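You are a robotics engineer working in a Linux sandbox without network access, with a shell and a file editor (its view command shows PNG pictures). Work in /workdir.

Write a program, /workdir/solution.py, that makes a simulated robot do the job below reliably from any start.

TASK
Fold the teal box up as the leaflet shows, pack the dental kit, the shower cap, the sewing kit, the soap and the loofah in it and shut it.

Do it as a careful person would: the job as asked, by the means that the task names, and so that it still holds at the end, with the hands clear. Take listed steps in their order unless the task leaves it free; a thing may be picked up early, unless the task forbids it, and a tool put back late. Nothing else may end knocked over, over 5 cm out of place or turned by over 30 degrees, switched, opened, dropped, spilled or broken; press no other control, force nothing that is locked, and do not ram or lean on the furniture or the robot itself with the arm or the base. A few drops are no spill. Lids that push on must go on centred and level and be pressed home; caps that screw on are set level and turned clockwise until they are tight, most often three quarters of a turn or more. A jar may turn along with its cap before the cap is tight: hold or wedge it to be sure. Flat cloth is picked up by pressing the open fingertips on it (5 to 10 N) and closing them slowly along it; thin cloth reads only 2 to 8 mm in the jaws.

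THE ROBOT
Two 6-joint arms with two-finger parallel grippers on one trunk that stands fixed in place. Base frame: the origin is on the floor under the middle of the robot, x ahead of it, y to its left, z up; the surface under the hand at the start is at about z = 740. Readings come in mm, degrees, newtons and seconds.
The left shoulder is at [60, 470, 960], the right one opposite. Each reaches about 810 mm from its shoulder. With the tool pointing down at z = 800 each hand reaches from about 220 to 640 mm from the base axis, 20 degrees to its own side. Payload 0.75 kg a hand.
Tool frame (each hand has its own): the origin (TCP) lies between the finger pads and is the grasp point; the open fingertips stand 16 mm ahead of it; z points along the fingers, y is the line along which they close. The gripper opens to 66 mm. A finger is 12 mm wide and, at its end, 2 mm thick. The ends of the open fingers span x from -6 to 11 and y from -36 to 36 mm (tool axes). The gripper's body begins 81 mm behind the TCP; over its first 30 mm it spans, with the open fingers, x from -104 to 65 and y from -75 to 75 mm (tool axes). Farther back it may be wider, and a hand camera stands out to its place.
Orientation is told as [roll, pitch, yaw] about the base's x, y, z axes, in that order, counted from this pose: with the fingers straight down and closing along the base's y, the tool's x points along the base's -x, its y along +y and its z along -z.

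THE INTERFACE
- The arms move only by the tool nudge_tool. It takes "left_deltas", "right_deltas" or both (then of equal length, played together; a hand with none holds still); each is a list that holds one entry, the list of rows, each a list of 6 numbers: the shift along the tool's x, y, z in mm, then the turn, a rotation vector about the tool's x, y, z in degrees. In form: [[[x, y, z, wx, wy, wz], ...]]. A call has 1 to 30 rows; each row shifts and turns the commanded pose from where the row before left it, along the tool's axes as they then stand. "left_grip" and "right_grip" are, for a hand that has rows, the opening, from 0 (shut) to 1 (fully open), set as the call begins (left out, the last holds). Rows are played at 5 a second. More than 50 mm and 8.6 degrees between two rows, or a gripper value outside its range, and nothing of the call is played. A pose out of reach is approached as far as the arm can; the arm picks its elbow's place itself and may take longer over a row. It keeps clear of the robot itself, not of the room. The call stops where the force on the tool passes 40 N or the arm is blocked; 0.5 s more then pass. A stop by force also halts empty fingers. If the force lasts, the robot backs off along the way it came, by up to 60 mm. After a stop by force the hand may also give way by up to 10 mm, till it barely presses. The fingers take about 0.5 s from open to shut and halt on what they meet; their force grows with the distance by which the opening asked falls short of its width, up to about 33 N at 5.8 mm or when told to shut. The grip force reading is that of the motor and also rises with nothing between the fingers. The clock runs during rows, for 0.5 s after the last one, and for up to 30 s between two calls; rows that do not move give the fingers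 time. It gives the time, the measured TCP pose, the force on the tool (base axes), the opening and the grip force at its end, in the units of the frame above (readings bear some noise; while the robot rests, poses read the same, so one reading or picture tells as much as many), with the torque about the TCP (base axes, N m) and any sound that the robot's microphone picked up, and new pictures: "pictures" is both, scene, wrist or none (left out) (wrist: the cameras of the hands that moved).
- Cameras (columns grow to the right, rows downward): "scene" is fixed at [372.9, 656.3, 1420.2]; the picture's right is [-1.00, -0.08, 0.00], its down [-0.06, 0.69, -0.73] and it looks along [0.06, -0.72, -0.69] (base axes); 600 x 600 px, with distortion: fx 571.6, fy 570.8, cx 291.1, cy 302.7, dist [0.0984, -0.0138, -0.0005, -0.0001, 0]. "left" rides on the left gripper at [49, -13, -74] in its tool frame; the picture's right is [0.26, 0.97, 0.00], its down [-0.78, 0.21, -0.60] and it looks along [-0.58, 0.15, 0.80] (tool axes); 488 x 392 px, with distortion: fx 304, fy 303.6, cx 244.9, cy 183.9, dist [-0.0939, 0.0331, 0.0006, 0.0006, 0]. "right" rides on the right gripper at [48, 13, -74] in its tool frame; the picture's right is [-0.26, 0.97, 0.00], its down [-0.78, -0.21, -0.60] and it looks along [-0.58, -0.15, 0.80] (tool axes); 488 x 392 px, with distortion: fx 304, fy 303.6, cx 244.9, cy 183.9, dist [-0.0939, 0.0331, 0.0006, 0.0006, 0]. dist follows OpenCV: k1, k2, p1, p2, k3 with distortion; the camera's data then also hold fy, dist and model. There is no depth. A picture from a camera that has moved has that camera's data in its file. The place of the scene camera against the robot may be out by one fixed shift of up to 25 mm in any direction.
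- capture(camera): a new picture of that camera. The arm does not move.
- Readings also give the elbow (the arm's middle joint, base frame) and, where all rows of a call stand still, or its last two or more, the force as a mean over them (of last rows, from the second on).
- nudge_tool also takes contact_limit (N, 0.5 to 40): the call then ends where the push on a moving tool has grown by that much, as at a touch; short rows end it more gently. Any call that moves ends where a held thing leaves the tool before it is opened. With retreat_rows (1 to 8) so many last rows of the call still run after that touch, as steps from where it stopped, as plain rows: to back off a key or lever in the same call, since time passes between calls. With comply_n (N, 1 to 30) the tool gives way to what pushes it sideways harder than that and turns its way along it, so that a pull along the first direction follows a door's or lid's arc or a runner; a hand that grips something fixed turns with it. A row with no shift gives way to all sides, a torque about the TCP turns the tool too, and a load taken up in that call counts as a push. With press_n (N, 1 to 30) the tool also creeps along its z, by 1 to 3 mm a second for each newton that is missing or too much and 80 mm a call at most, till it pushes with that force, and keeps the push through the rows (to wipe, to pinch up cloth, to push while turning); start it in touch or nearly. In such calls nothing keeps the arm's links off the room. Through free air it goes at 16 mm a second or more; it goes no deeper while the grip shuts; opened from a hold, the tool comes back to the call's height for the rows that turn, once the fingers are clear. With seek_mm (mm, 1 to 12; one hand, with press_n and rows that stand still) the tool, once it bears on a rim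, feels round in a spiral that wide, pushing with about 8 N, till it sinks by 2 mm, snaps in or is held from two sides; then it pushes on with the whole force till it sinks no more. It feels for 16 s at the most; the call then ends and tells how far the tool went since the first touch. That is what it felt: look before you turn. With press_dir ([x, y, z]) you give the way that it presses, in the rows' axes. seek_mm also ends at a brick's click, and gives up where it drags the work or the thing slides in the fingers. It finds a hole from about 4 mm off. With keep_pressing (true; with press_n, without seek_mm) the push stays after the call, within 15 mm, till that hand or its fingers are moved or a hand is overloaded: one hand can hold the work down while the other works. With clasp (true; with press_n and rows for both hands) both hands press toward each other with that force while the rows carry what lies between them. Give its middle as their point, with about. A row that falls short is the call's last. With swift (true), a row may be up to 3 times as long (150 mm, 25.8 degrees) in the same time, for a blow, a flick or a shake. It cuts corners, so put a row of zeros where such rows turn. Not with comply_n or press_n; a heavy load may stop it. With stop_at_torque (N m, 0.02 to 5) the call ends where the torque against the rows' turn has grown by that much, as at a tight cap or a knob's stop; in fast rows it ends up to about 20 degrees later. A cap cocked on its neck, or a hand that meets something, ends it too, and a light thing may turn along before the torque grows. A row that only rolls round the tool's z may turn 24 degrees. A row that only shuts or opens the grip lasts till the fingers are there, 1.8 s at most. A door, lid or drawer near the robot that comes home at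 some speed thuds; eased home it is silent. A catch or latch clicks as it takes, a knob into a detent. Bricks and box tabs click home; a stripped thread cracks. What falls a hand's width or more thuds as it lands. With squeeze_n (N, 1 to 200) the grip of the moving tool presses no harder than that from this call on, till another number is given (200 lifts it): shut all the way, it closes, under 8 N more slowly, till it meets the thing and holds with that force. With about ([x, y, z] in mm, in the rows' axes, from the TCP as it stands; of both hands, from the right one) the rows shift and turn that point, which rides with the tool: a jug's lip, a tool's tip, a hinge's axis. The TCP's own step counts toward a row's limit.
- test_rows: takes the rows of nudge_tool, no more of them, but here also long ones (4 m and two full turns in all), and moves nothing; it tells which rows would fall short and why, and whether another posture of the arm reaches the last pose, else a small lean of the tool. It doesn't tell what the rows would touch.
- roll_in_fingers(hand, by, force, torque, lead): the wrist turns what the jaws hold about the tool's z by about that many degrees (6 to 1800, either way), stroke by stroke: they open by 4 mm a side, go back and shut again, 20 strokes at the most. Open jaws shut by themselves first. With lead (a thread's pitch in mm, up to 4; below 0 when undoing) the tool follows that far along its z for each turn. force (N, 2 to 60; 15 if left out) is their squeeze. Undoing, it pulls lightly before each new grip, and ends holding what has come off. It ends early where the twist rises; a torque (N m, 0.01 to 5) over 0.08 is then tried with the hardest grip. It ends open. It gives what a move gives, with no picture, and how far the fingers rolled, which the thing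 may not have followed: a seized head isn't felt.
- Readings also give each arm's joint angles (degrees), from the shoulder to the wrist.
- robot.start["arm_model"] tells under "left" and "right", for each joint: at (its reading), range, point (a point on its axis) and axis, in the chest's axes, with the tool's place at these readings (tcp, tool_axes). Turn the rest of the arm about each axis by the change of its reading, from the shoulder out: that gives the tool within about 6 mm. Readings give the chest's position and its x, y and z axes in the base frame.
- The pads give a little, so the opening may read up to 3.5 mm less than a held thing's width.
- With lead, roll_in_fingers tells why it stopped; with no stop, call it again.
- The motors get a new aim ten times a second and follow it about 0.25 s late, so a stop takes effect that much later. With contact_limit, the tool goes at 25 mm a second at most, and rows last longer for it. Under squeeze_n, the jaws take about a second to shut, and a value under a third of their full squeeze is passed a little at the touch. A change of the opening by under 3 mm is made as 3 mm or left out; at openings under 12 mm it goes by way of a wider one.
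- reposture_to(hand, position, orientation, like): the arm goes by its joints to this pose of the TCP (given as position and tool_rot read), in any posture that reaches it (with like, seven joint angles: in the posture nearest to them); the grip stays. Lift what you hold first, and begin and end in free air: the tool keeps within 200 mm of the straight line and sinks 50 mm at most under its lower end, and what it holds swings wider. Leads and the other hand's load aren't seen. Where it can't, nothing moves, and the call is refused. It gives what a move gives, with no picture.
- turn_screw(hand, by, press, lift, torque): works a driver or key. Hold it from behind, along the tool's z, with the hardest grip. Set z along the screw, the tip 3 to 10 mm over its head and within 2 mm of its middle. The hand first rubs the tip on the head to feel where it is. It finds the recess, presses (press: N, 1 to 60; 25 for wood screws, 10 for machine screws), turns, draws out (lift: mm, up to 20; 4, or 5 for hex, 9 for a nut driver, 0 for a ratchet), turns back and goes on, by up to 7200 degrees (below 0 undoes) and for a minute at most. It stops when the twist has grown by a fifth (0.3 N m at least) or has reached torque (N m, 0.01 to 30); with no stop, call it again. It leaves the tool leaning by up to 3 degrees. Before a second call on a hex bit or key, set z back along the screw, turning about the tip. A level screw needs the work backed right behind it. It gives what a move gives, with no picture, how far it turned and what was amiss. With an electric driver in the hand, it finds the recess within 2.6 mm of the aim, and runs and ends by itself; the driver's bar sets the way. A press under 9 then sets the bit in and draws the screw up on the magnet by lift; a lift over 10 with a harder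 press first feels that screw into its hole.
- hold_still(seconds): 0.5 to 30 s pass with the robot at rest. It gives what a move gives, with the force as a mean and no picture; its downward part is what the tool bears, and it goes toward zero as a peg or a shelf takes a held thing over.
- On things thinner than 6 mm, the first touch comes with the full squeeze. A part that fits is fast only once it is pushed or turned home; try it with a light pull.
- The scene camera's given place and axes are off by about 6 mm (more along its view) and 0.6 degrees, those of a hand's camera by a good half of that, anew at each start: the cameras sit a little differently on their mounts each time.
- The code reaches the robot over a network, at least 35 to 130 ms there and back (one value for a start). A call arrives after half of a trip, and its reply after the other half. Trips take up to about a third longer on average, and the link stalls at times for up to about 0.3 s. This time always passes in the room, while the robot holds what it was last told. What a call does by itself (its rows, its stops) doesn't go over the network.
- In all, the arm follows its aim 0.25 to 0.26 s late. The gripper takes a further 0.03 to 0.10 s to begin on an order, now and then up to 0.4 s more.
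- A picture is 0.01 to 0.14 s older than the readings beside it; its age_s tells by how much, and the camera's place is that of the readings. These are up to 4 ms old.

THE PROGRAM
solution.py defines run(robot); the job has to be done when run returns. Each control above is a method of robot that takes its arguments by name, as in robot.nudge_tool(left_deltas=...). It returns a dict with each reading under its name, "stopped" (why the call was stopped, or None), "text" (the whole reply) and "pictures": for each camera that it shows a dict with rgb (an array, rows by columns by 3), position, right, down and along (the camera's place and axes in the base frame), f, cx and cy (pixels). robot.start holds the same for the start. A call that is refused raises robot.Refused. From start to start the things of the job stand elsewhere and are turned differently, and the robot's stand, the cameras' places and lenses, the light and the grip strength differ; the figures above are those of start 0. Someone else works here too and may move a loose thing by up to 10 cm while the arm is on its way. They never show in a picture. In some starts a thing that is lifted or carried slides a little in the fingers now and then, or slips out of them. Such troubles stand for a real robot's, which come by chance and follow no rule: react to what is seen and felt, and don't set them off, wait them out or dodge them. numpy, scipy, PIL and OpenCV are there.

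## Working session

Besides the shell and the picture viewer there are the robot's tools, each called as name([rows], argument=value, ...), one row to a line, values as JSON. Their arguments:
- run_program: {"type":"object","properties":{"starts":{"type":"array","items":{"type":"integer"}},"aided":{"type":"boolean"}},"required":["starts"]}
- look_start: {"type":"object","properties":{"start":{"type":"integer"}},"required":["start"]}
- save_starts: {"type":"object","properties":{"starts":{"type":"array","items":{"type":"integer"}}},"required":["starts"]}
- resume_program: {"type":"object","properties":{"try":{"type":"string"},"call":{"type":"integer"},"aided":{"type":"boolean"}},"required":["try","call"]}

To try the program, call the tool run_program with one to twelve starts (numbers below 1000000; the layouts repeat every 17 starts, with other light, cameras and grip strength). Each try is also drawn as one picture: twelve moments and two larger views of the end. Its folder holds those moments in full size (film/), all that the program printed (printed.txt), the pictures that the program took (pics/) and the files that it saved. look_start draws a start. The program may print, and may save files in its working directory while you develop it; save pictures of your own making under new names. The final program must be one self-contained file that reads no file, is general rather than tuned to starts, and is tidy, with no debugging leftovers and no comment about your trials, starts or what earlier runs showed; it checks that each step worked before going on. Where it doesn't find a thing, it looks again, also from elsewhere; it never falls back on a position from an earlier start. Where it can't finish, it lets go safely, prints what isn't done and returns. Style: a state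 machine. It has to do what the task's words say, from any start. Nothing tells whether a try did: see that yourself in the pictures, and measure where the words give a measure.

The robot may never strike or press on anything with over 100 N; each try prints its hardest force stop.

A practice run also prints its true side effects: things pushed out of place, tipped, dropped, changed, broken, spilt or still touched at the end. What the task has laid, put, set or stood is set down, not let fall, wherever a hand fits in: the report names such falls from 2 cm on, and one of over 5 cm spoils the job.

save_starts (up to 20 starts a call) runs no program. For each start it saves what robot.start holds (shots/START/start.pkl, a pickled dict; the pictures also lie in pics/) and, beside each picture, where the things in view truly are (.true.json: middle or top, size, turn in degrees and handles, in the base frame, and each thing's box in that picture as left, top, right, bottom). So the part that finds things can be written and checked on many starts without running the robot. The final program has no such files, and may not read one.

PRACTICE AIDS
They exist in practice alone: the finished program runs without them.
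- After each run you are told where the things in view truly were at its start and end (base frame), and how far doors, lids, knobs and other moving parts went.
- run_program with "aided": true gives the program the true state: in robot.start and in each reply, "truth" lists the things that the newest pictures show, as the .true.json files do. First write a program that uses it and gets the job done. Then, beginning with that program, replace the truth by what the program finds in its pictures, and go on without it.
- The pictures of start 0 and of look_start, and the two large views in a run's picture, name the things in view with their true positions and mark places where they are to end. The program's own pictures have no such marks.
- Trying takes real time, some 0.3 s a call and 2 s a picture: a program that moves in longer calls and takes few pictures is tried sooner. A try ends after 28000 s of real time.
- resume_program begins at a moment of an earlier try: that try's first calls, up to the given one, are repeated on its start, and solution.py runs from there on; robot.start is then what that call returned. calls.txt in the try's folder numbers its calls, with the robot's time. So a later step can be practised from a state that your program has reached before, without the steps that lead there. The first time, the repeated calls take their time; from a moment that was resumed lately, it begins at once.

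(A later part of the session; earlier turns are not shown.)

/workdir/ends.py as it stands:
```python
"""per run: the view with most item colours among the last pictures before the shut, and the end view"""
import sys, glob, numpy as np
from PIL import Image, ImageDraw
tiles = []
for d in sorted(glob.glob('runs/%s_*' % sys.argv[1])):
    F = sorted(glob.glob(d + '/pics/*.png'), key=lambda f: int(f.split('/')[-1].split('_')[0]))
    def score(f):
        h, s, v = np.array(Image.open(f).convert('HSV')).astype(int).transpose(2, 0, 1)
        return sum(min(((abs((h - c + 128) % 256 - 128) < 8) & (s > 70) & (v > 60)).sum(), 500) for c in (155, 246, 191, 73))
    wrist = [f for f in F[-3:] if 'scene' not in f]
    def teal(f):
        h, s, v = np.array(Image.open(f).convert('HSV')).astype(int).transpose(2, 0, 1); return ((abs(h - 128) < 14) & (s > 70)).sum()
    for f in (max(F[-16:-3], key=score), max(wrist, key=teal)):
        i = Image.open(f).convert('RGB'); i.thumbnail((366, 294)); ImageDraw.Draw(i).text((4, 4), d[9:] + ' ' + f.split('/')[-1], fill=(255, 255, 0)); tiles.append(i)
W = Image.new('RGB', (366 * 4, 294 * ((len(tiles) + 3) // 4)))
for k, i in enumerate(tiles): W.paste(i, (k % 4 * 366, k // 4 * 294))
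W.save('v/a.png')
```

View /workdir/v/a.png

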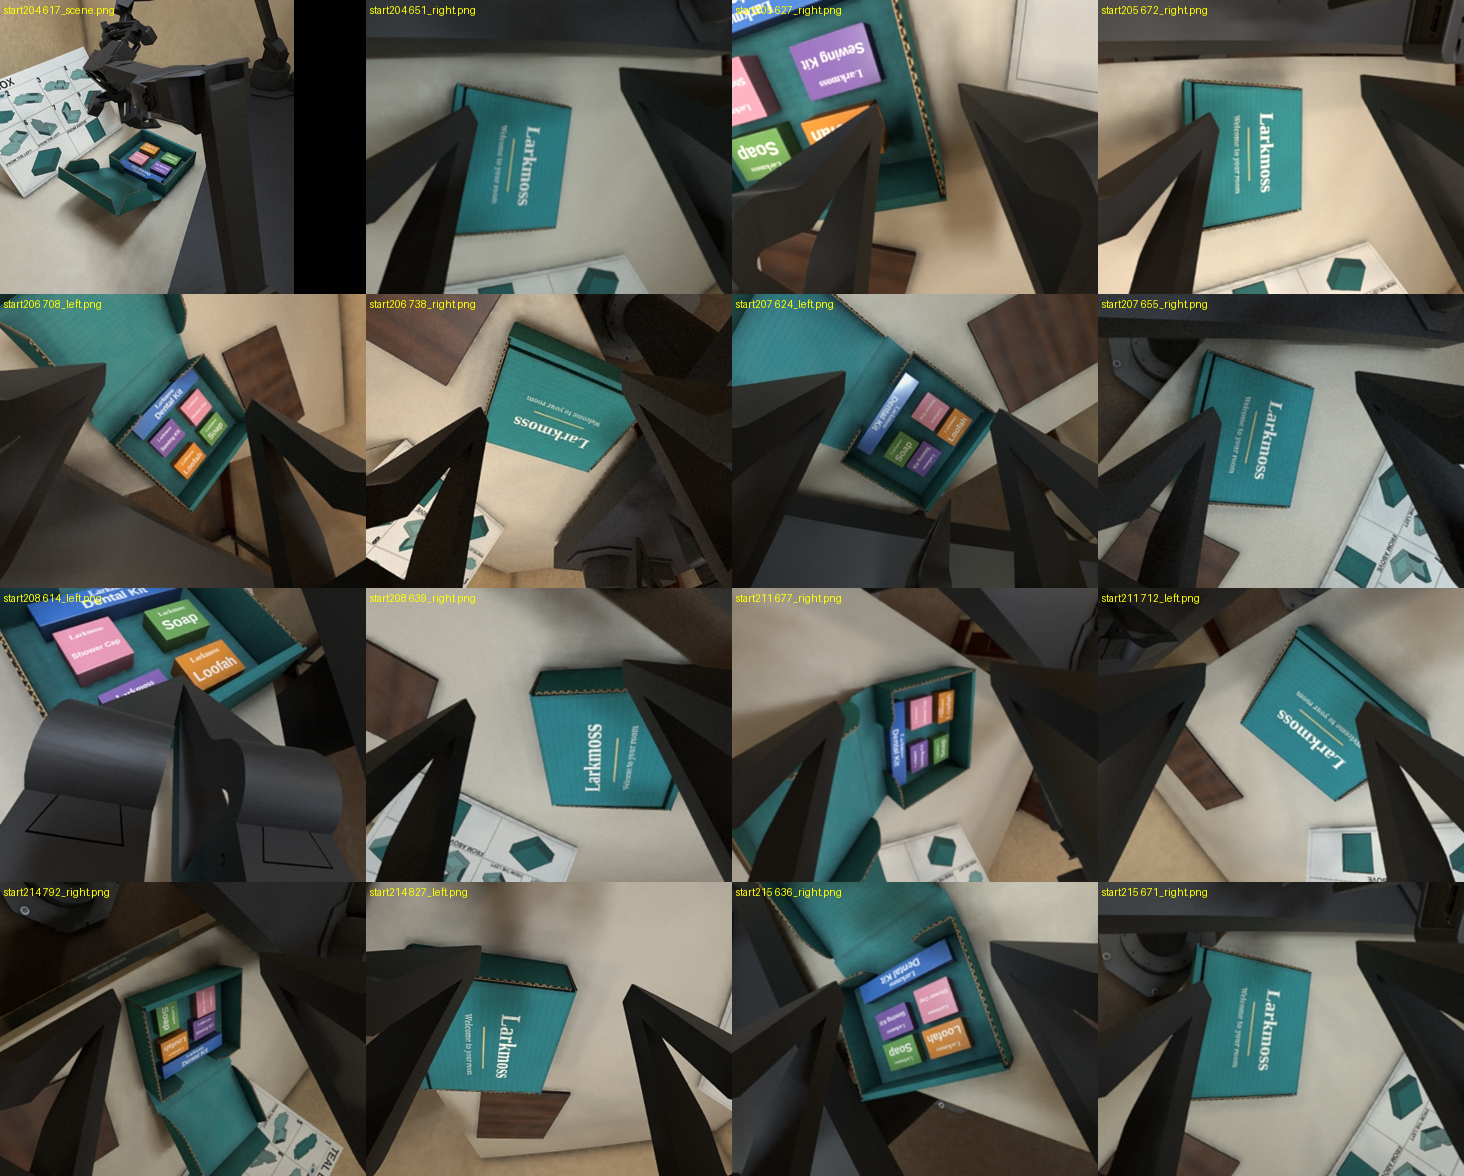

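run_program(starts=[219,220,226,227,229,230,233,234])

```text
start 219: the program ran to its end; ended at 1099 s after 610 calls; force stops 0; side effects: none; picture: runs/114_start219/film.png
truly, at the start (base frame, mm): teal box middle [381.0, 82.0, 741.0], turned 17.0 degrees; dental kit middle [558.0, -394.0, 758.0], turned -118.0 degrees; teal box inside top [380.0, 84.0, 743.0], turned 17.0 degrees; shower cap middle [508.0, -313.0, 758.0], turned -118.0 degrees; sewing kit middle [463.0, -398.0, 756.0], turned -118.0 degrees; soap middle [430.0, -273.0, 757.0], turned -118.0 degrees; loofah middle [385.0, -358.0, 759.0], turned -118.0 degrees; teal box left side middle [259.0, 44.0, 741.0], turned to 0.0 degrees (shut 90.0, open 0.0); teal box left front ear middle [293.0, -63.0, 741.0], turned to -0.0 degrees (shut 90.0, open 0.0); teal box front wall middle [414.0, -25.0, 741.0], turned to -0.0 degrees (shut 90.0, open 0.0); teal box wall top middle [423.0, -53.0, 741.0], turned to -0.0 degrees (shut 90.0, open 0.0); teal box inner wall middle [432.0, -80.0, 741.0], turned to -0.0 degrees (shut 90.0, open 0.0); teal box left back ear middle [226.0, 151.0, 741.0], turned to 0.0 degrees (shut 90.0, open 0.0); teal box back wall middle [347.0, 189.0, 741.0], turned to -0.0 degrees (shut 90.0, open 0.0); sundries board middle [477.0, -351.0, 744.0], turned -118.0 degrees; teal box right side middle [502.0, 120.0, 741.0], turned to 0.0 degrees (shut 90.0, open 0.0)
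truly, at the end (base frame, mm): sundries board middle [477.0, -351.0, 744.0], turned -118.0 degrees; teal box back wall middle [417.0, 120.0, 767.0], turned to 87.7 degrees (shut 90.0, open 0.0)
truly, parts that move: teal box left side turns from 90 (shut) to 0 (open) degrees: 0 at the start, 0 to 161.2 on the way, 90.1 at the end; teal box left front ear turns from 90 (shut) to 0 (open) degrees: -0 at the start, -78.9 to 157.6 on the way, 89.6 at the end; teal box front wall turns from 90 (shut) to 0 (open) degrees: -0 at the start, -3.2 to 90.6 on the way, 89.5 at the end; teal box wall top turns from 90 (shut) to 0 (open) degrees: -0 at the start, -0.2 to 123.5 on the way, 95 at the end; teal box inner wall turns from 90 (shut) to 0 (open) degrees: -0 at the start, -0 to 104.6 on the way, 84.2 at the end; teal box left back ear turns from 90 (shut) to 0 (open) degrees: 0 at the start, -78.9 to 160.8 on the way, 89.5 at the end; teal box back wall turns from 90 (shut) to 0 (open) degrees: -0 at the start, -0.8 to 91.4 on the way, 87.7 at the end; teal box right side turns from 90 (shut) to 0 (open) degrees: 0 at the start, 0 to 160.4 on the way, 89.8 at the end
The box is folded, packed and shut.

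start 220: the program ran to its end; ended at 1244 s after 719 calls; force stops 2, the hardest at 48 N; side effects: none; picture: runs/114_start220/film.png
truly, at the start (base frame, mm): teal box middle [304.0, 206.0, 741.0], turned 80.0 degrees; dental kit middle [636.0, -20.0, 758.0], turned -68.0 degrees; teal box inside top [303.0, 206.0, 743.0], turned 80.0 degrees; shower cap middle [542.0, -7.0, 758.0], turned -68.0 degrees; sewing kit middle [579.0, -96.0, 756.0], turned -68.0 degrees; soap middle [461.0, -41.0, 757.0], turned -68.0 degrees; loofah middle [497.0, -130.0, 759.0], turned -68.0 degrees; teal box front wall middle [415.0, 186.0, 741.0], turned to -0.0 degrees (shut 90.0, open 0.0); teal box right side middle [327.0, 331.0, 741.0], turned to 0.0 degrees (shut 90.0, open 0.0); teal box wall top middle [443.0, 181.0, 741.0], turned to -0.0 degrees (shut 90.0, open 0.0); teal box right front ear middle [437.0, 311.0, 741.0], turned to -0.0 degrees (shut 90.0, open 0.0); teal box inner wall middle [471.0, 176.0, 741.0], turned to -0.0 degrees (shut 90.0, open 0.0); teal box left side middle [282.0, 81.0, 741.0], turned to 0.0 degrees (shut 90.0, open 0.0); teal box left front ear middle [393.0, 61.0, 741.0], turned to -0.0 degrees (shut 90.0, open 0.0); welcome box leaflet middle [449.0, 533.0, 873.0], turned -41.0 degrees; sundries board middle [551.0, -55.0, 744.0], turned -68.0 degrees
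truly, at the end (base frame, mm): welcome box leaflet middle [449.0, 533.0, 873.0], turned -41.0 degrees; teal box left lid wing middle [292.0, 231.0, 771.0], turned to 96.2 degrees (shut 90.0, open 0.0); teal box left side middle [285.0, 235.0, 767.0], turned to 90.0 degrees (shut 90.0, open 0.0); teal box back wall middle [414.0, 197.0, 767.0], turned to 87.6 degrees (shut 90.0, open 0.0); teal box lid middle [347.0, 153.0, 791.0], turned to 93.4 degrees (shut 90.0, open 0.0)
truly, parts that move: teal box front wall turns from 90 (shut) to 0 (open) degrees: -0 at the start, -0 to 90.5 on the way, 89.5 at the end; teal box right side turns from 90 (shut) to 0 (open) degrees: 0 at the start, 0 to 161.6 on the way, 89.8 at the end; teal box wall top turns from 90 (shut) to 0 (open) degrees: -0 at the start, -0 to 123.1 on the way, 94.9 at the end; teal box right front ear turns from 90 (shut) to 0 (open) degrees: -0 at the start, -78.9 to 161.6 on the way, 89.6 at the end; teal box inner wall turns from 90 (shut) to 0 (open) degrees: -0 at the start, -0 to 101.4 on the way, 84.3 at the end; teal box left side turns from 90 (shut) to 0 (open) degrees: 0 at the start, 0 to 160.6 on the way, 90 at the end; teal box left front ear turns from 90 (shut) to 0 (open) degrees: -0 at the start, -77.2 to 163.8 on the way, 89.6 at the end; teal box back wall turns from 90 (shut) to 0 (open) degrees: -0 at the start, -2.2 to 91.4 on the way, 87.6 at the end
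Trouble: the dental kit is not between the jaws
The box is folded, packed and shut.

start 226: the program ran to its end; ended at 1236 s after 737 calls; force stops 2, the hardest at 42 N; side effects: none; picture: runs/114_start226/film.png
truly, at the start (base frame, mm): teal box middle [270.0, 149.0, 741.0], turned 43.0 degrees; dental kit middle [604.0, -157.0, 758.0], turned -137.0 degrees; teal box inside top [268.0, 150.0, 743.0], turned 43.0 degrees; shower cap middle [584.0, -64.0, 758.0], turned -137.0 degrees; sewing kit middle [513.0, -129.0, 756.0], turned -137.0 degrees; soap middle [524.0, 1.0, 757.0], turned -137.0 degrees; loofah middle [453.0, -64.0, 759.0], turned -137.0 degrees; teal box right front ear middle [439.0, 152.0, 741.0], turned to -0.0 degrees (shut 90.0, open 0.0); teal box right side middle [363.0, 235.0, 741.0], turned to 0.0 degrees (shut 90.0, open 0.0); teal box front wall middle [345.0, 66.0, 741.0], turned to -0.0 degrees (shut 90.0, open 0.0); teal box wall top middle [365.0, 45.0, 741.0], turned to -0.0 degrees (shut 90.0, open 0.0); teal box inner wall middle [384.0, 24.0, 741.0], turned to -0.0 degrees (shut 90.0, open 0.0); teal box right back ear middle [288.0, 317.0, 741.0], turned to 0.0 degrees (shut 90.0, open 0.0); teal box back wall middle [194.0, 232.0, 741.0], turned to -0.0 degrees (shut 90.0, open 0.0); teal box left front ear middle [252.0, -20.0, 741.0], turned to -0.0 degrees (shut 90.0, open 0.0); welcome box leaflet middle [546.0, 454.0, 873.0], turned -41.0 degrees
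truly, at the end (base frame, mm): welcome box leaflet middle [546.0, 454.0, 873.0], turned -41.0 degrees; teal box back wall middle [413.0, 150.0, 767.0], turned to 87.6 degrees (shut 90.0, open 0.0); teal box left lid wing middle [287.0, 163.0, 770.0], turned to 96.0 degrees (shut 90.0, open 0.0); teal box left side middle [279.0, 165.0, 767.0], turned to 89.9 degrees (shut 90.0, open 0.0)
truly, parts that move: teal box right front ear turns from 90 (shut) to 0 (open) degrees: -0 at the start, -78.9 to 158.1 on the way, 89.6 at the end; teal box right side turns from 90 (shut) to 0 (open) degrees: 0 at the start, 0 to 161.5 on the way, 89.8 at the end; teal box front wall turns from 90 (shut) to 0 (open) degrees: -0 at the start, -0 to 90.5 on the way, 89.5 at the end; teal box wall top turns from 90 (shut) to 0 (open) degrees: -0 at the start, -0.2 to 133.6 on the way, 94.9 at the end; teal box inner wall turns from 90 (shut) to 0 (open) degrees: -0 at the start, -0 to 108.8 on the way, 84.3 at the end; teal box right back ear turns from 90 (shut) to 0 (open) degrees: 0 at the start, -78.9 to 159.3 on the way, 89 at the end; teal box back wall turns from 90 (shut) to 0 (open) degrees: -0 at the start, -1 to 91.4 on the way, 87.6 at the end; teal box left front ear turns from 90 (shut) to 0 (open) degrees: -0 at the start, -78.1 to 155.1 on the way, 89.6 at the end
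The box is folded, packed and shut.

start 227: the program ran to its end; ended at 1312 s after 760 calls; force stops 1, the hardest at 41 N; side effects: none; picture: runs/114_start227/film.png
truly, at the start (base frame, mm): teal box middle [290.0, 231.0, 741.0], turned 44.0 degrees; dental kit middle [444.0, -115.0, 758.0], turned 142.0 degrees; teal box inside top [288.0, 232.0, 743.0], turned 44.0 degrees; shower cap middle [532.0, -80.0, 758.0], turned 142.0 degrees; sewing kit middle [457.0, -21.0, 756.0], turned 142.0 degrees; soap middle [587.0, -11.0, 757.0], turned 142.0 degrees; loofah middle [511.0, 49.0, 759.0], turned 142.0 degrees; teal box right side middle [381.0, 319.0, 741.0], turned to 0.0 degrees (shut 90.0, open 0.0); teal box right front ear middle [459.0, 238.0, 741.0], turned to -0.0 degrees (shut 90.0, open 0.0); teal box front wall middle [368.0, 150.0, 741.0], turned to -0.0 degrees (shut 90.0, open 0.0); teal box left front ear middle [277.0, 62.0, 741.0], turned to -0.0 degrees (shut 90.0, open 0.0); teal box wall top middle [388.0, 129.0, 741.0], turned to -0.0 degrees (shut 90.0, open 0.0); teal box inner wall middle [408.0, 109.0, 741.0], turned to -0.0 degrees (shut 90.0, open 0.0); teal box right back ear middle [303.0, 399.0, 741.0], turned to 0.0 degrees (shut 90.0, open 0.0); teal box back wall middle [211.0, 311.0, 741.0], turned to -0.0 degrees (shut 90.0, open 0.0); teal box left side middle [198.0, 142.0, 741.0], turned to 0.0 degrees (shut 90.0, open 0.0)
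truly, at the end (base frame, mm): teal box middle [338.0, 136.0, 742.0], turned -55.0 degrees; welcome box leaflet middle [571.0, 509.0, 873.0], turned -47.0 degrees; teal box left lid wing middle [287.0, 216.0, 772.0], turned to 96.4 degrees (shut 90.0, open 0.0); teal box left side middle [280.0, 220.0, 767.0], turned to 89.8 degrees (shut 90.0, open 0.0); teal box back wall middle [410.0, 186.0, 767.0], turned to 87.6 degrees (shut 90.0, open 0.0); teal box lid middle [344.0, 140.0, 792.0], turned to 92.9 degrees (shut 90.0, open 0.0); teal box wall top middle [269.0, 89.0, 792.0], turned to 94.9 degrees (shut 90.0, open 0.0)
truly, parts that move: teal box right side turns from 90 (shut) to 0 (open) degrees: 0 at the start, 0 to 161.1 on the way, 89.8 at the end; teal box right front ear turns from 90 (shut) to 0 (open) degrees: -0 at the start, -77.8 to 156.5 on the way, 89.6 at the end; teal box front wall turns from 90 (shut) to 0 (open) degrees: -0 at the start, -1.5 to 90.5 on the way, 89.5 at the end; teal box left front ear turns from 90 (shut) to 0 (open) degrees: -0 at the start, -78.5 to 155.3 on the way, 89.6 at the end; teal box wall top turns from 90 (shut) to 0 (open) degrees: -0 at the start, -0.3 to 128.8 on the way, 94.9 at the end; teal box inner wall turns from 90 (shut) to 0 (open) degrees: -0 at the start, -0 to 108.8 on the way, 84.2 at the end; teal box right back ear turns from 90 (shut) to 0 (open) degrees: 0 at the start, -77.8 to 163.4 on the way, 90.6 at the end; teal box back wall turns from 90 (shut) to 0 (open) degrees: -0 at the start, -1.5 to 91.4 on the way, 87.6 at the end
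Trouble: a finger stands on the soap
The box is folded, packed and shut.

start 229: the program ran to its end; ended at 1303 s after 764 calls; force stops 1, the hardest at 40 N; side effects: none; picture: runs/114_start229/film.png
truly, at the start (base frame, mm): teal box middle [287.0, 174.0, 741.0], turned 38.0 degrees; dental kit middle [604.0, -9.0, 758.0], turned -54.0 degrees; teal box inside top [286.0, 175.0, 743.0], turned 38.0 degrees; shower cap middle [510.0, -18.0, 758.0], turned -54.0 degrees; sewing kit middle [566.0, -96.0, 756.0], turned -54.0 degrees; soap middle [438.0, -70.0, 757.0], turned -54.0 degrees; loofah middle [495.0, -148.0, 759.0], turned -54.0 degrees; teal box right side middle [387.0, 252.0, 741.0], turned to 0.0 degrees (shut 90.0, open 0.0); teal box right front ear middle [456.0, 164.0, 741.0], turned to -0.0 degrees (shut 90.0, open 0.0); teal box front wall middle [356.0, 85.0, 741.0], turned to -0.0 degrees (shut 90.0, open 0.0); teal box wall top middle [374.0, 63.0, 741.0], turned to -0.0 degrees (shut 90.0, open 0.0); teal box inner wall middle [391.0, 40.0, 741.0], turned to -0.0 degrees (shut 90.0, open 0.0); teal box right back ear middle [317.0, 340.0, 741.0], turned to 0.0 degrees (shut 90.0, open 0.0); teal box back wall middle [217.0, 262.0, 741.0], turned to -0.0 degrees (shut 90.0, open 0.0); teal box left front ear middle [256.0, 7.0, 741.0], turned to -0.0 degrees (shut 90.0, open 0.0); welcome box leaflet middle [591.0, 422.0, 873.0], turned -46.0 degrees
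truly, at the end (base frame, mm): welcome box leaflet middle [591.0, 422.0, 873.0], turned -46.0 degrees; teal box back wall middle [304.0, 147.0, 767.0], turned to 87.6 degrees (shut 90.0, open 0.0)
truly, parts that move: teal box right side turns from 90 (shut) to 0 (open) degrees: 0 at the start, 0 to 161.4 on the way, 89.8 at the end; teal box right front ear turns from 90 (shut) to 0 (open) degrees: -0 at the start, -78.8 to 159.9 on the way, 89.6 at the end; teal box front wall turns from 90 (shut) to 0 (open) degrees: -0 at the start, -1 to 90.6 on the way, 89.5 at the end; teal box wall top turns from 90 (shut) to 0 (open) degrees: -0 at the start, -0.4 to 131.6 on the way, 94.3 at the end; teal box inner wall turns from 90 (shut) to 0 (open) degrees: -0 at the start, -0 to 104.5 on the way, 84.9 at the end; teal box right back ear turns from 90 (shut) to 0 (open) degrees: 0 at the start, -78.8 to 163.2 on the way, 90.6 at the end; teal box back wall turns from 90 (shut) to 0 (open) degrees: -0 at the start, -1.2 to 91.4 on the way, 87.6 at the end; teal box left front ear turns from 90 (shut) to 0 (open) degrees: -0 at the start, -77.7 to 159 on the way, 89.6 at the end
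Trouble: stopped in row 4 (right hand): the held thing left the tool; the commanded pose is now the measured one
The box is folded, packed and shut.

start 230: the program ran to its end; ended at 1428 s after 807 calls; force stops 4, the hardest at 47 N; side effects: none; picture: runs/114_start230/film.png
truly, at the start (base frame, mm): teal box middle [312.0, 274.0, 741.0], turned 55.0 degrees; dental kit middle [627.0, 41.0, 758.0], turned -68.0 degrees; teal box inside top [311.0, 275.0, 743.0], turned 55.0 degrees; shower cap middle [533.0, 54.0, 758.0], turned -68.0 degrees; sewing kit middle [569.0, -35.0, 756.0], turned -68.0 degrees; soap middle [451.0, 21.0, 757.0], turned -68.0 degrees; loofah middle [487.0, -68.0, 759.0], turned -68.0 degrees; welcome box leaflet middle [617.0, 402.0, 873.0], turned -38.0 degrees; teal box right side middle [386.0, 378.0, 741.0], turned to 0.0 degrees (shut 90.0, open 0.0); teal box right front ear middle [478.0, 313.0, 741.0], turned to -0.0 degrees (shut 90.0, open 0.0); teal box left front ear middle [330.0, 106.0, 741.0], turned to -0.0 degrees (shut 90.0, open 0.0); teal box front wall middle [404.0, 209.0, 741.0], turned to -0.0 degrees (shut 90.0, open 0.0); teal box wall top middle [427.0, 193.0, 741.0], turned to -0.0 degrees (shut 90.0, open 0.0); sundries board middle [542.0, 6.0, 744.0], turned -68.0 degrees; teal box right back ear middle [295.0, 443.0, 741.0], turned to 0.0 degrees (shut 90.0, open 0.0); teal box inner wall middle [450.0, 176.0, 741.0], turned to -0.0 degrees (shut 90.0, open 0.0)
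truly, at the end (base frame, mm): teal box middle [322.0, 178.0, 742.0], turned -23.0 degrees; teal box inside top [323.0, 179.0, 743.0], turned -23.0 degrees; welcome box leaflet middle [617.0, 402.0, 873.0], turned -38.0 degrees; teal box back wall middle [356.0, 258.0, 767.0], turned to 87.7 degrees (shut 90.0, open 0.0); teal box lid middle [325.0, 184.0, 790.0], turned to 94.2 degrees (shut 90.0, open 0.0); teal box left lid wing middle [237.0, 218.0, 770.0], turned to 96.8 degrees (shut 90.0, open 0.0); teal box left side middle [228.0, 217.0, 767.0], turned to 89.8 degrees (shut 90.0, open 0.0); teal box right lid wing middle [411.0, 145.0, 770.0], turned to 95.9 degrees (shut 90.0, open 0.0); teal box right side middle [416.0, 138.0, 767.0], turned to 89.8 degrees (shut 90.0, open 0.0)
truly, parts that move: teal box right side turns from 90 (shut) to 0 (open) degrees: 0 at the start, 0 to 147.9 on the way, 89.8 at the end; teal box right front ear turns from 90 (shut) to 0 (open) degrees: -0 at the start, -28.8 to 159.5 on the way, 89.6 at the end; teal box left front ear turns from 90 (shut) to 0 (open) degrees: -0 at the start, -76.8 to 158.2 on the way, 89.6 at the end; teal box front wall turns from 90 (shut) to 0 (open) degrees: -0 at the start, -0 to 90.5 on the way, 89.5 at the end; teal box wall top turns from 90 (shut) to 0 (open) degrees: -0 at the start, -0 to 131.2 on the way, 94.9 at the end; teal box right back ear turns from 90 (shut) to 0 (open) degrees: 0 at the start, -29.1 to 161 on the way, 89.5 at the end; teal box inner wall turns from 90 (shut) to 0 (open) degrees: -0 at the start, -0 to 103 on the way, 84.3 at the end; teal box left back ear turns from 90 (shut) to 0 (open) degrees: 0 at the start, -76.7 to 154.6 on the way, 89.5 at the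 end
The box is folded, packed and shut.

start 233: the program ran to its end; ended at 1332 s after 790 calls; force stops 1, the hardest at 41 N; side effects: none; picture: runs/114_start233/film.png
truly, at the start (base frame, mm): teal box middle [296.0, 210.0, 741.0], turned 80.0 degrees; dental kit middle [514.0, -6.0, 758.0], turned 133.0 degrees; teal box inside top [294.0, 211.0, 743.0], turned 80.0 degrees; shower cap middle [607.0, 14.0, 758.0], turned 133.0 degrees; sewing kit middle [541.0, 85.0, 756.0], turned 133.0 degrees; soap middle [671.0, 75.0, 757.0], turned 133.0 degrees; loofah middle [606.0, 145.0, 759.0], turned 133.0 degrees; teal box left front ear middle [385.0, 66.0, 741.0], turned to -0.0 degrees (shut 90.0, open 0.0); teal box left side middle [274.0, 85.0, 741.0], turned to 0.0 degrees (shut 90.0, open 0.0); teal box front wall middle [407.0, 191.0, 741.0], turned to -0.0 degrees (shut 90.0, open 0.0); teal box right front ear middle [429.0, 316.0, 741.0], turned to -0.0 degrees (shut 90.0, open 0.0); teal box wall top middle [435.0, 186.0, 741.0], turned to -0.0 degrees (shut 90.0, open 0.0); teal box right side middle [318.0, 336.0, 741.0], turned to 0.0 degrees (shut 90.0, open 0.0); teal box inner wall middle [463.0, 181.0, 741.0], turned to -0.0 degrees (shut 90.0, open 0.0); teal box left back ear middle [164.0, 105.0, 741.0], turned to 0.0 degrees (shut 90.0, open 0.0); sundries board middle [581.0, 56.0, 744.0], turned 133.0 degrees
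truly, at the end (base frame, mm): welcome box leaflet middle [629.0, 454.0, 873.0], turned -48.0 degrees; teal box back wall middle [392.0, 311.0, 767.0], turned to 87.6 degrees (shut 90.0, open 0.0); teal box right lid wing middle [516.0, 285.0, 772.0], turned to 96.5 degrees (shut 90.0, open 0.0); teal box lid middle [432.0, 241.0, 792.0], turned to 92.8 degrees (shut 90.0, open 0.0); teal box right side middle [524.0, 285.0, 767.0], turned to 90.4 degrees (shut 90.0, open 0.0); teal box left lid wing middle [351.0, 191.0, 772.0], turned to 95.0 degrees (shut 90.0, open 0.0); teal box left side middle [347.0, 184.0, 767.0], turned to 90.0 degrees (shut 90.0, open 0.0); teal box wall top middle [477.0, 162.0, 792.0], turned to 95.0 degrees (shut 90.0, open 0.0); teal box lid flap middle [473.0, 169.0, 770.0], turned to 86.9 degrees (shut 90.0, open 0.0); teal box inner wall middle [475.0, 165.0, 767.0], turned to 84.2 degrees (shut 90.0, open 0.0); teal box front wall middle [478.0, 159.0, 767.0], turned to 89.5 degrees (shut 90.0, open 0.0)
truly, parts that move: teal box left front ear turns from 90 (shut) to 0 (open) degrees: -0 at the start, -78.7 to 160.4 on the way, 89.6 at the end; teal box left side turns from 90 (shut) to 0 (open) degrees: 0 at the start, 0 to 161.1 on the way, 90 at the end; teal box front wall turns from 90 (shut) to 0 (open) degrees: -0 at the start, -0 to 90.5 on the way, 89.5 at the end; teal box right front ear turns from 90 (shut) to 0 (open) degrees: -0 at the start, -78.9 to 159.5 on the way, 89.6 at the end; teal box wall top turns from 90 (shut) to 0 (open) degrees: -0 at the start, -0 to 129.2 on the way, 95 at the end; teal box right side turns from 90 (shut) to 0 (open) degrees: 0 at the start, 0 to 161.7 on the way, 90.4 at the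 end; teal box inner wall turns from 90 (shut) to 0 (open) degrees: -0 at the start, -0 to 108.7 on the way, 84.2 at the end; teal box left back ear turns from 90 (shut) to 0 (open) degrees: 0 at the start, -77.4 to 155 on the way, 89.5 at the end
The box is folded, packed and shut.

start 234: the program ran to its end; ended at 1275 s after 822 calls; force stops 0; side effects: none; picture: runs/114_start234/film.png
truly, at the start (base frame, mm): teal box middle [307.0, 138.0, 741.0], turned 56.0 degrees; dental kit middle [643.0, 70.0, 758.0], turned -32.0 degrees; teal box inside top [306.0, 139.0, 743.0], turned 56.0 degrees; shower cap middle [559.0, 25.0, 758.0], turned -32.0 degrees; sewing kit middle [640.0, -25.0, 756.0], turned -32.0 degrees; soap middle [512.0, -49.0, 757.0], turned -32.0 degrees; loofah middle [594.0, -100.0, 759.0], turned -32.0 degrees; teal box right side middle [378.0, 243.0, 741.0], turned to 0.0 degrees (shut 90.0, open 0.0); teal box right front ear middle [472.0, 180.0, 741.0], turned to -0.0 degrees (shut 90.0, open 0.0); teal box right back ear middle [286.0, 306.0, 741.0], turned to 0.0 degrees (shut 90.0, open 0.0); teal box front wall middle [400.0, 75.0, 741.0], turned to -0.0 degrees (shut 90.0, open 0.0); teal box back wall middle [214.0, 201.0, 741.0], turned to -0.0 degrees (shut 90.0, open 0.0); teal box wall top middle [424.0, 59.0, 741.0], turned to -0.0 degrees (shut 90.0, open 0.0); teal box left front ear middle [329.0, -30.0, 741.0], turned to -0.0 degrees (shut 90.0, open 0.0); teal box inner wall middle [448.0, 43.0, 741.0], turned to -0.0 degrees (shut 90.0, open 0.0); teal box left side middle [236.0, 33.0, 741.0], turned to 0.0 degrees (shut 90.0, open 0.0)
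truly, at the end (base frame, mm): welcome box leaflet middle [543.0, 447.0, 873.0], turned -48.0 degrees
truly, parts that move: teal box right side turns from 90 (shut) to 0 (open) degrees: 0 at the start, 0 to 161.1 on the way, 89.9 at the end; teal box right front ear turns from 90 (shut) to 0 (open) degrees: -0 at the start, -78.9 to 156.9 on the way, 89.6 at the end; teal box right back ear turns from 90 (shut) to 0 (open) degrees: 0 at the start, -78.8 to 164 on the way, 90.3 at the end; teal box front wall turns from 90 (shut) to 0 (open) degrees: -0 at the start, -1.4 to 90.6 on the way, 89.5 at the end; teal box back wall turns from 90 (shut) to 0 (open) degrees: -0 at the start, -2.4 to 90.3 on the way, 87.6 at the end; teal box wall top turns from 90 (shut) to 0 (open) degrees: -0 at the start, -0 to 131.6 on the way, 95.1 at the end; teal box left front ear turns from 90 (shut) to 0 (open) degrees: -0 at the start, -71.7 to 158.3 on the way, 89.6 at the end; teal box inner wall turns from 90 (shut) to 0 (open) degrees: -0 at the start, -0 to 104.4 on the way, 84.1 at the end
Trouble: a finger stands on the dental kit
Trouble: a finger stands on the sewing kit
The box is folded, packed and shut.
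```

```bash
cd /workdir && python3 ends.py 114; cmp solution.py cand113.py && echo same; grep -n "^import\|^from\|open(\|pickle\|truth\|print(" solution.py; grep -n "#" solution.py | cut -c1-170; sed -n 1,25p solution.py
```

```text
same
5:import contextlib
6:import copy
7:import functools
8:import itertools
9:import re
10:from collections import Counter, namedtuple
12:import cv2
13:import numpy as np
14:from scipy.ndimage import map_coordinates
15:from scipy.sparse import csgraph, csr_matrix
16:from scipy.spatial import cKDTree
17:from scipy.spatial.transform import Rotation
2120:            print(step.name + ':', trouble)
2309:        print('The box is folded, packed and shut.')
2313:        print('Trouble:', trouble)
2319:            print('Not done:', ', '.join(left + ['putting the board back'] * (self.board_waits is not None)))
2453:            print('The', hand, 'hand is held up:', stop)
40:# ------------------------------------------------------------------ geometry
128:# ------------------------------------------------------------------ the arms
144:# Balls (x, y, z, radius in the tool frame) over the hull that the robot keeps clear of itself.
231:# ------------------------------------------------------------------ the things
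399:# A hue, how far it may be off, the least saturation, and whether it is a small glossy pack's.
410:# The leaflet's face, with points on it that lie in its teal drawings and between them.
431:# ------------------------------------------------------------------ seeing
659:# ------------------------------------------------------------------ moving
922:# ------------------------------------------------------------------ the folds
923:# A stroke is given in the frame of a crease: u across it and out, v along it, w up.
929:# The hand goes through the poses while its point pushes with the force; then it does what the duty names.
1145:# ------------------------------------------------------------------ planning
1568:# ------------------------------------------------------------------ packing
1706:# ------------------------------------------------------------------ the job
1741:    # -------------------------------------------------------------- knowing what is where
1863:    # -------------------------------------------------------------- states
2338:    # -------------------------------------------------------------- handiwork
"""Folds the teal mailer box, packs the five sundries into it and shuts it.

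Lengths are in mm, angles in degrees, forces in N. Poses are 4x4 matrices.
"""
import contextlib
import copy
import functools
import itertools
import re
from collections import Counter, namedtuple

import cv2
import numpy as np
from scipy.ndimage import map_coordinates
from scipy.sparse import csgraph, csr_matrix
from scipy.spatial import cKDTree
from scipy.spatial.transform import Rotation

TABLE = 740.0
HANDS = ('left', 'right')
OTHER = {'left': 'right', 'right': 'left'}


class Failed(Exception):
    """A step did not work out."""
```

View /workdir/v/a.png

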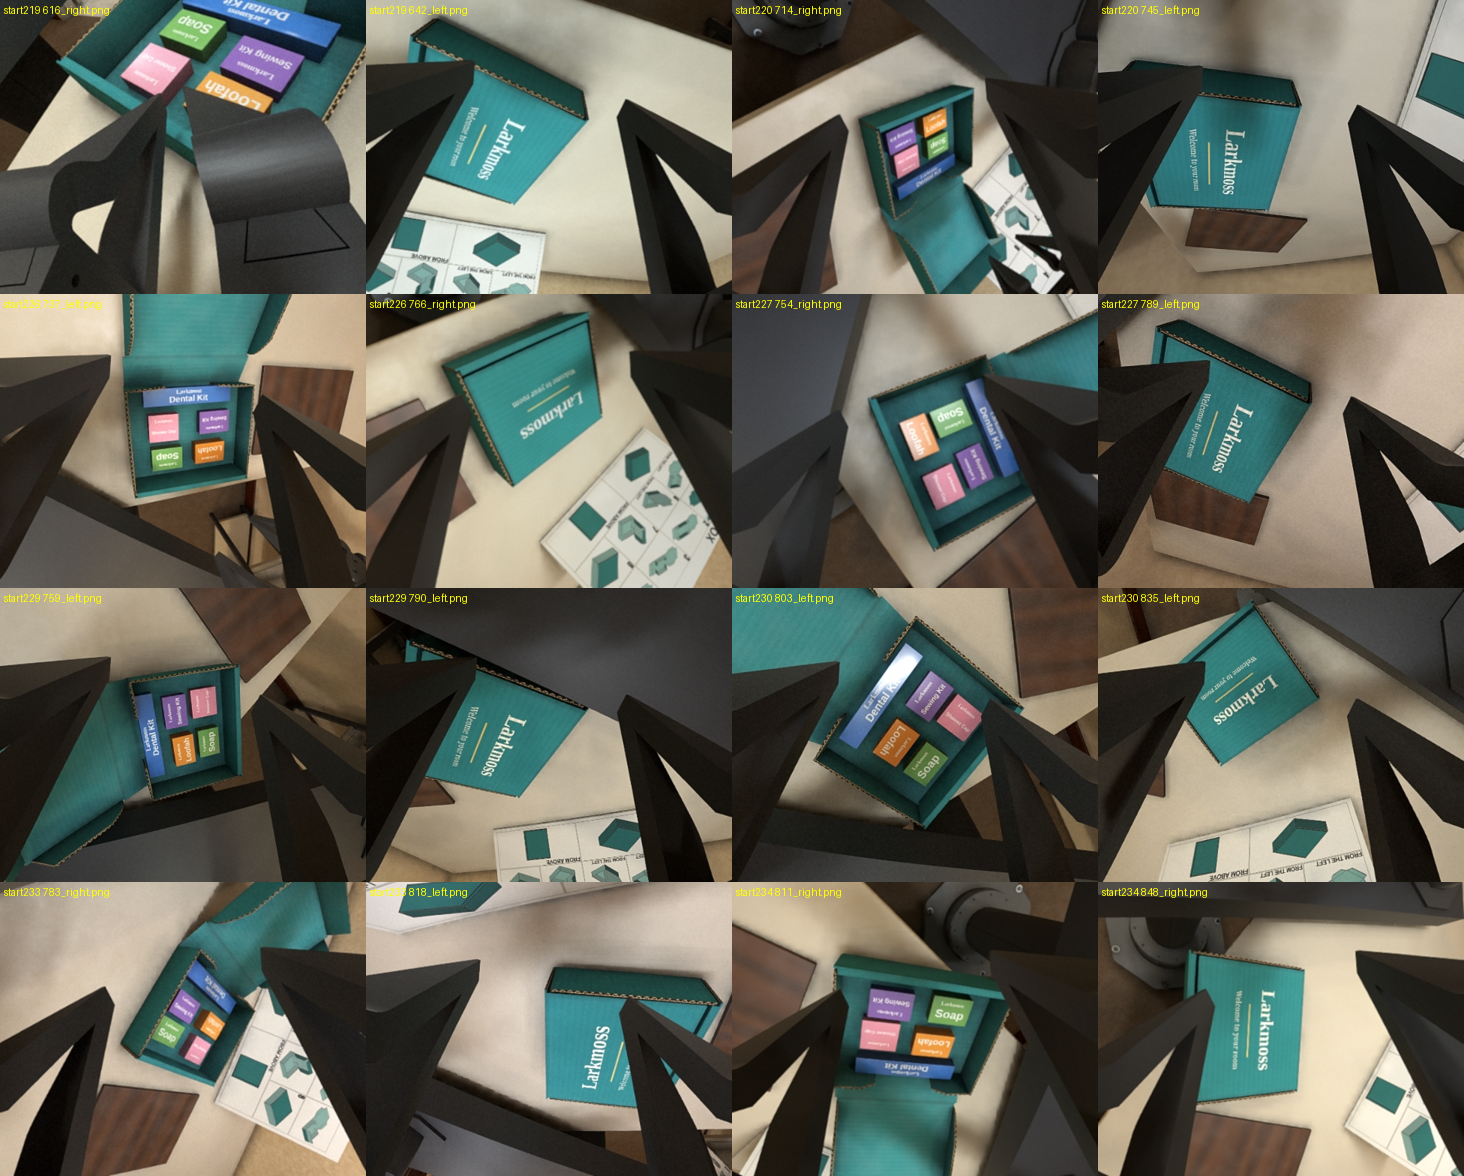

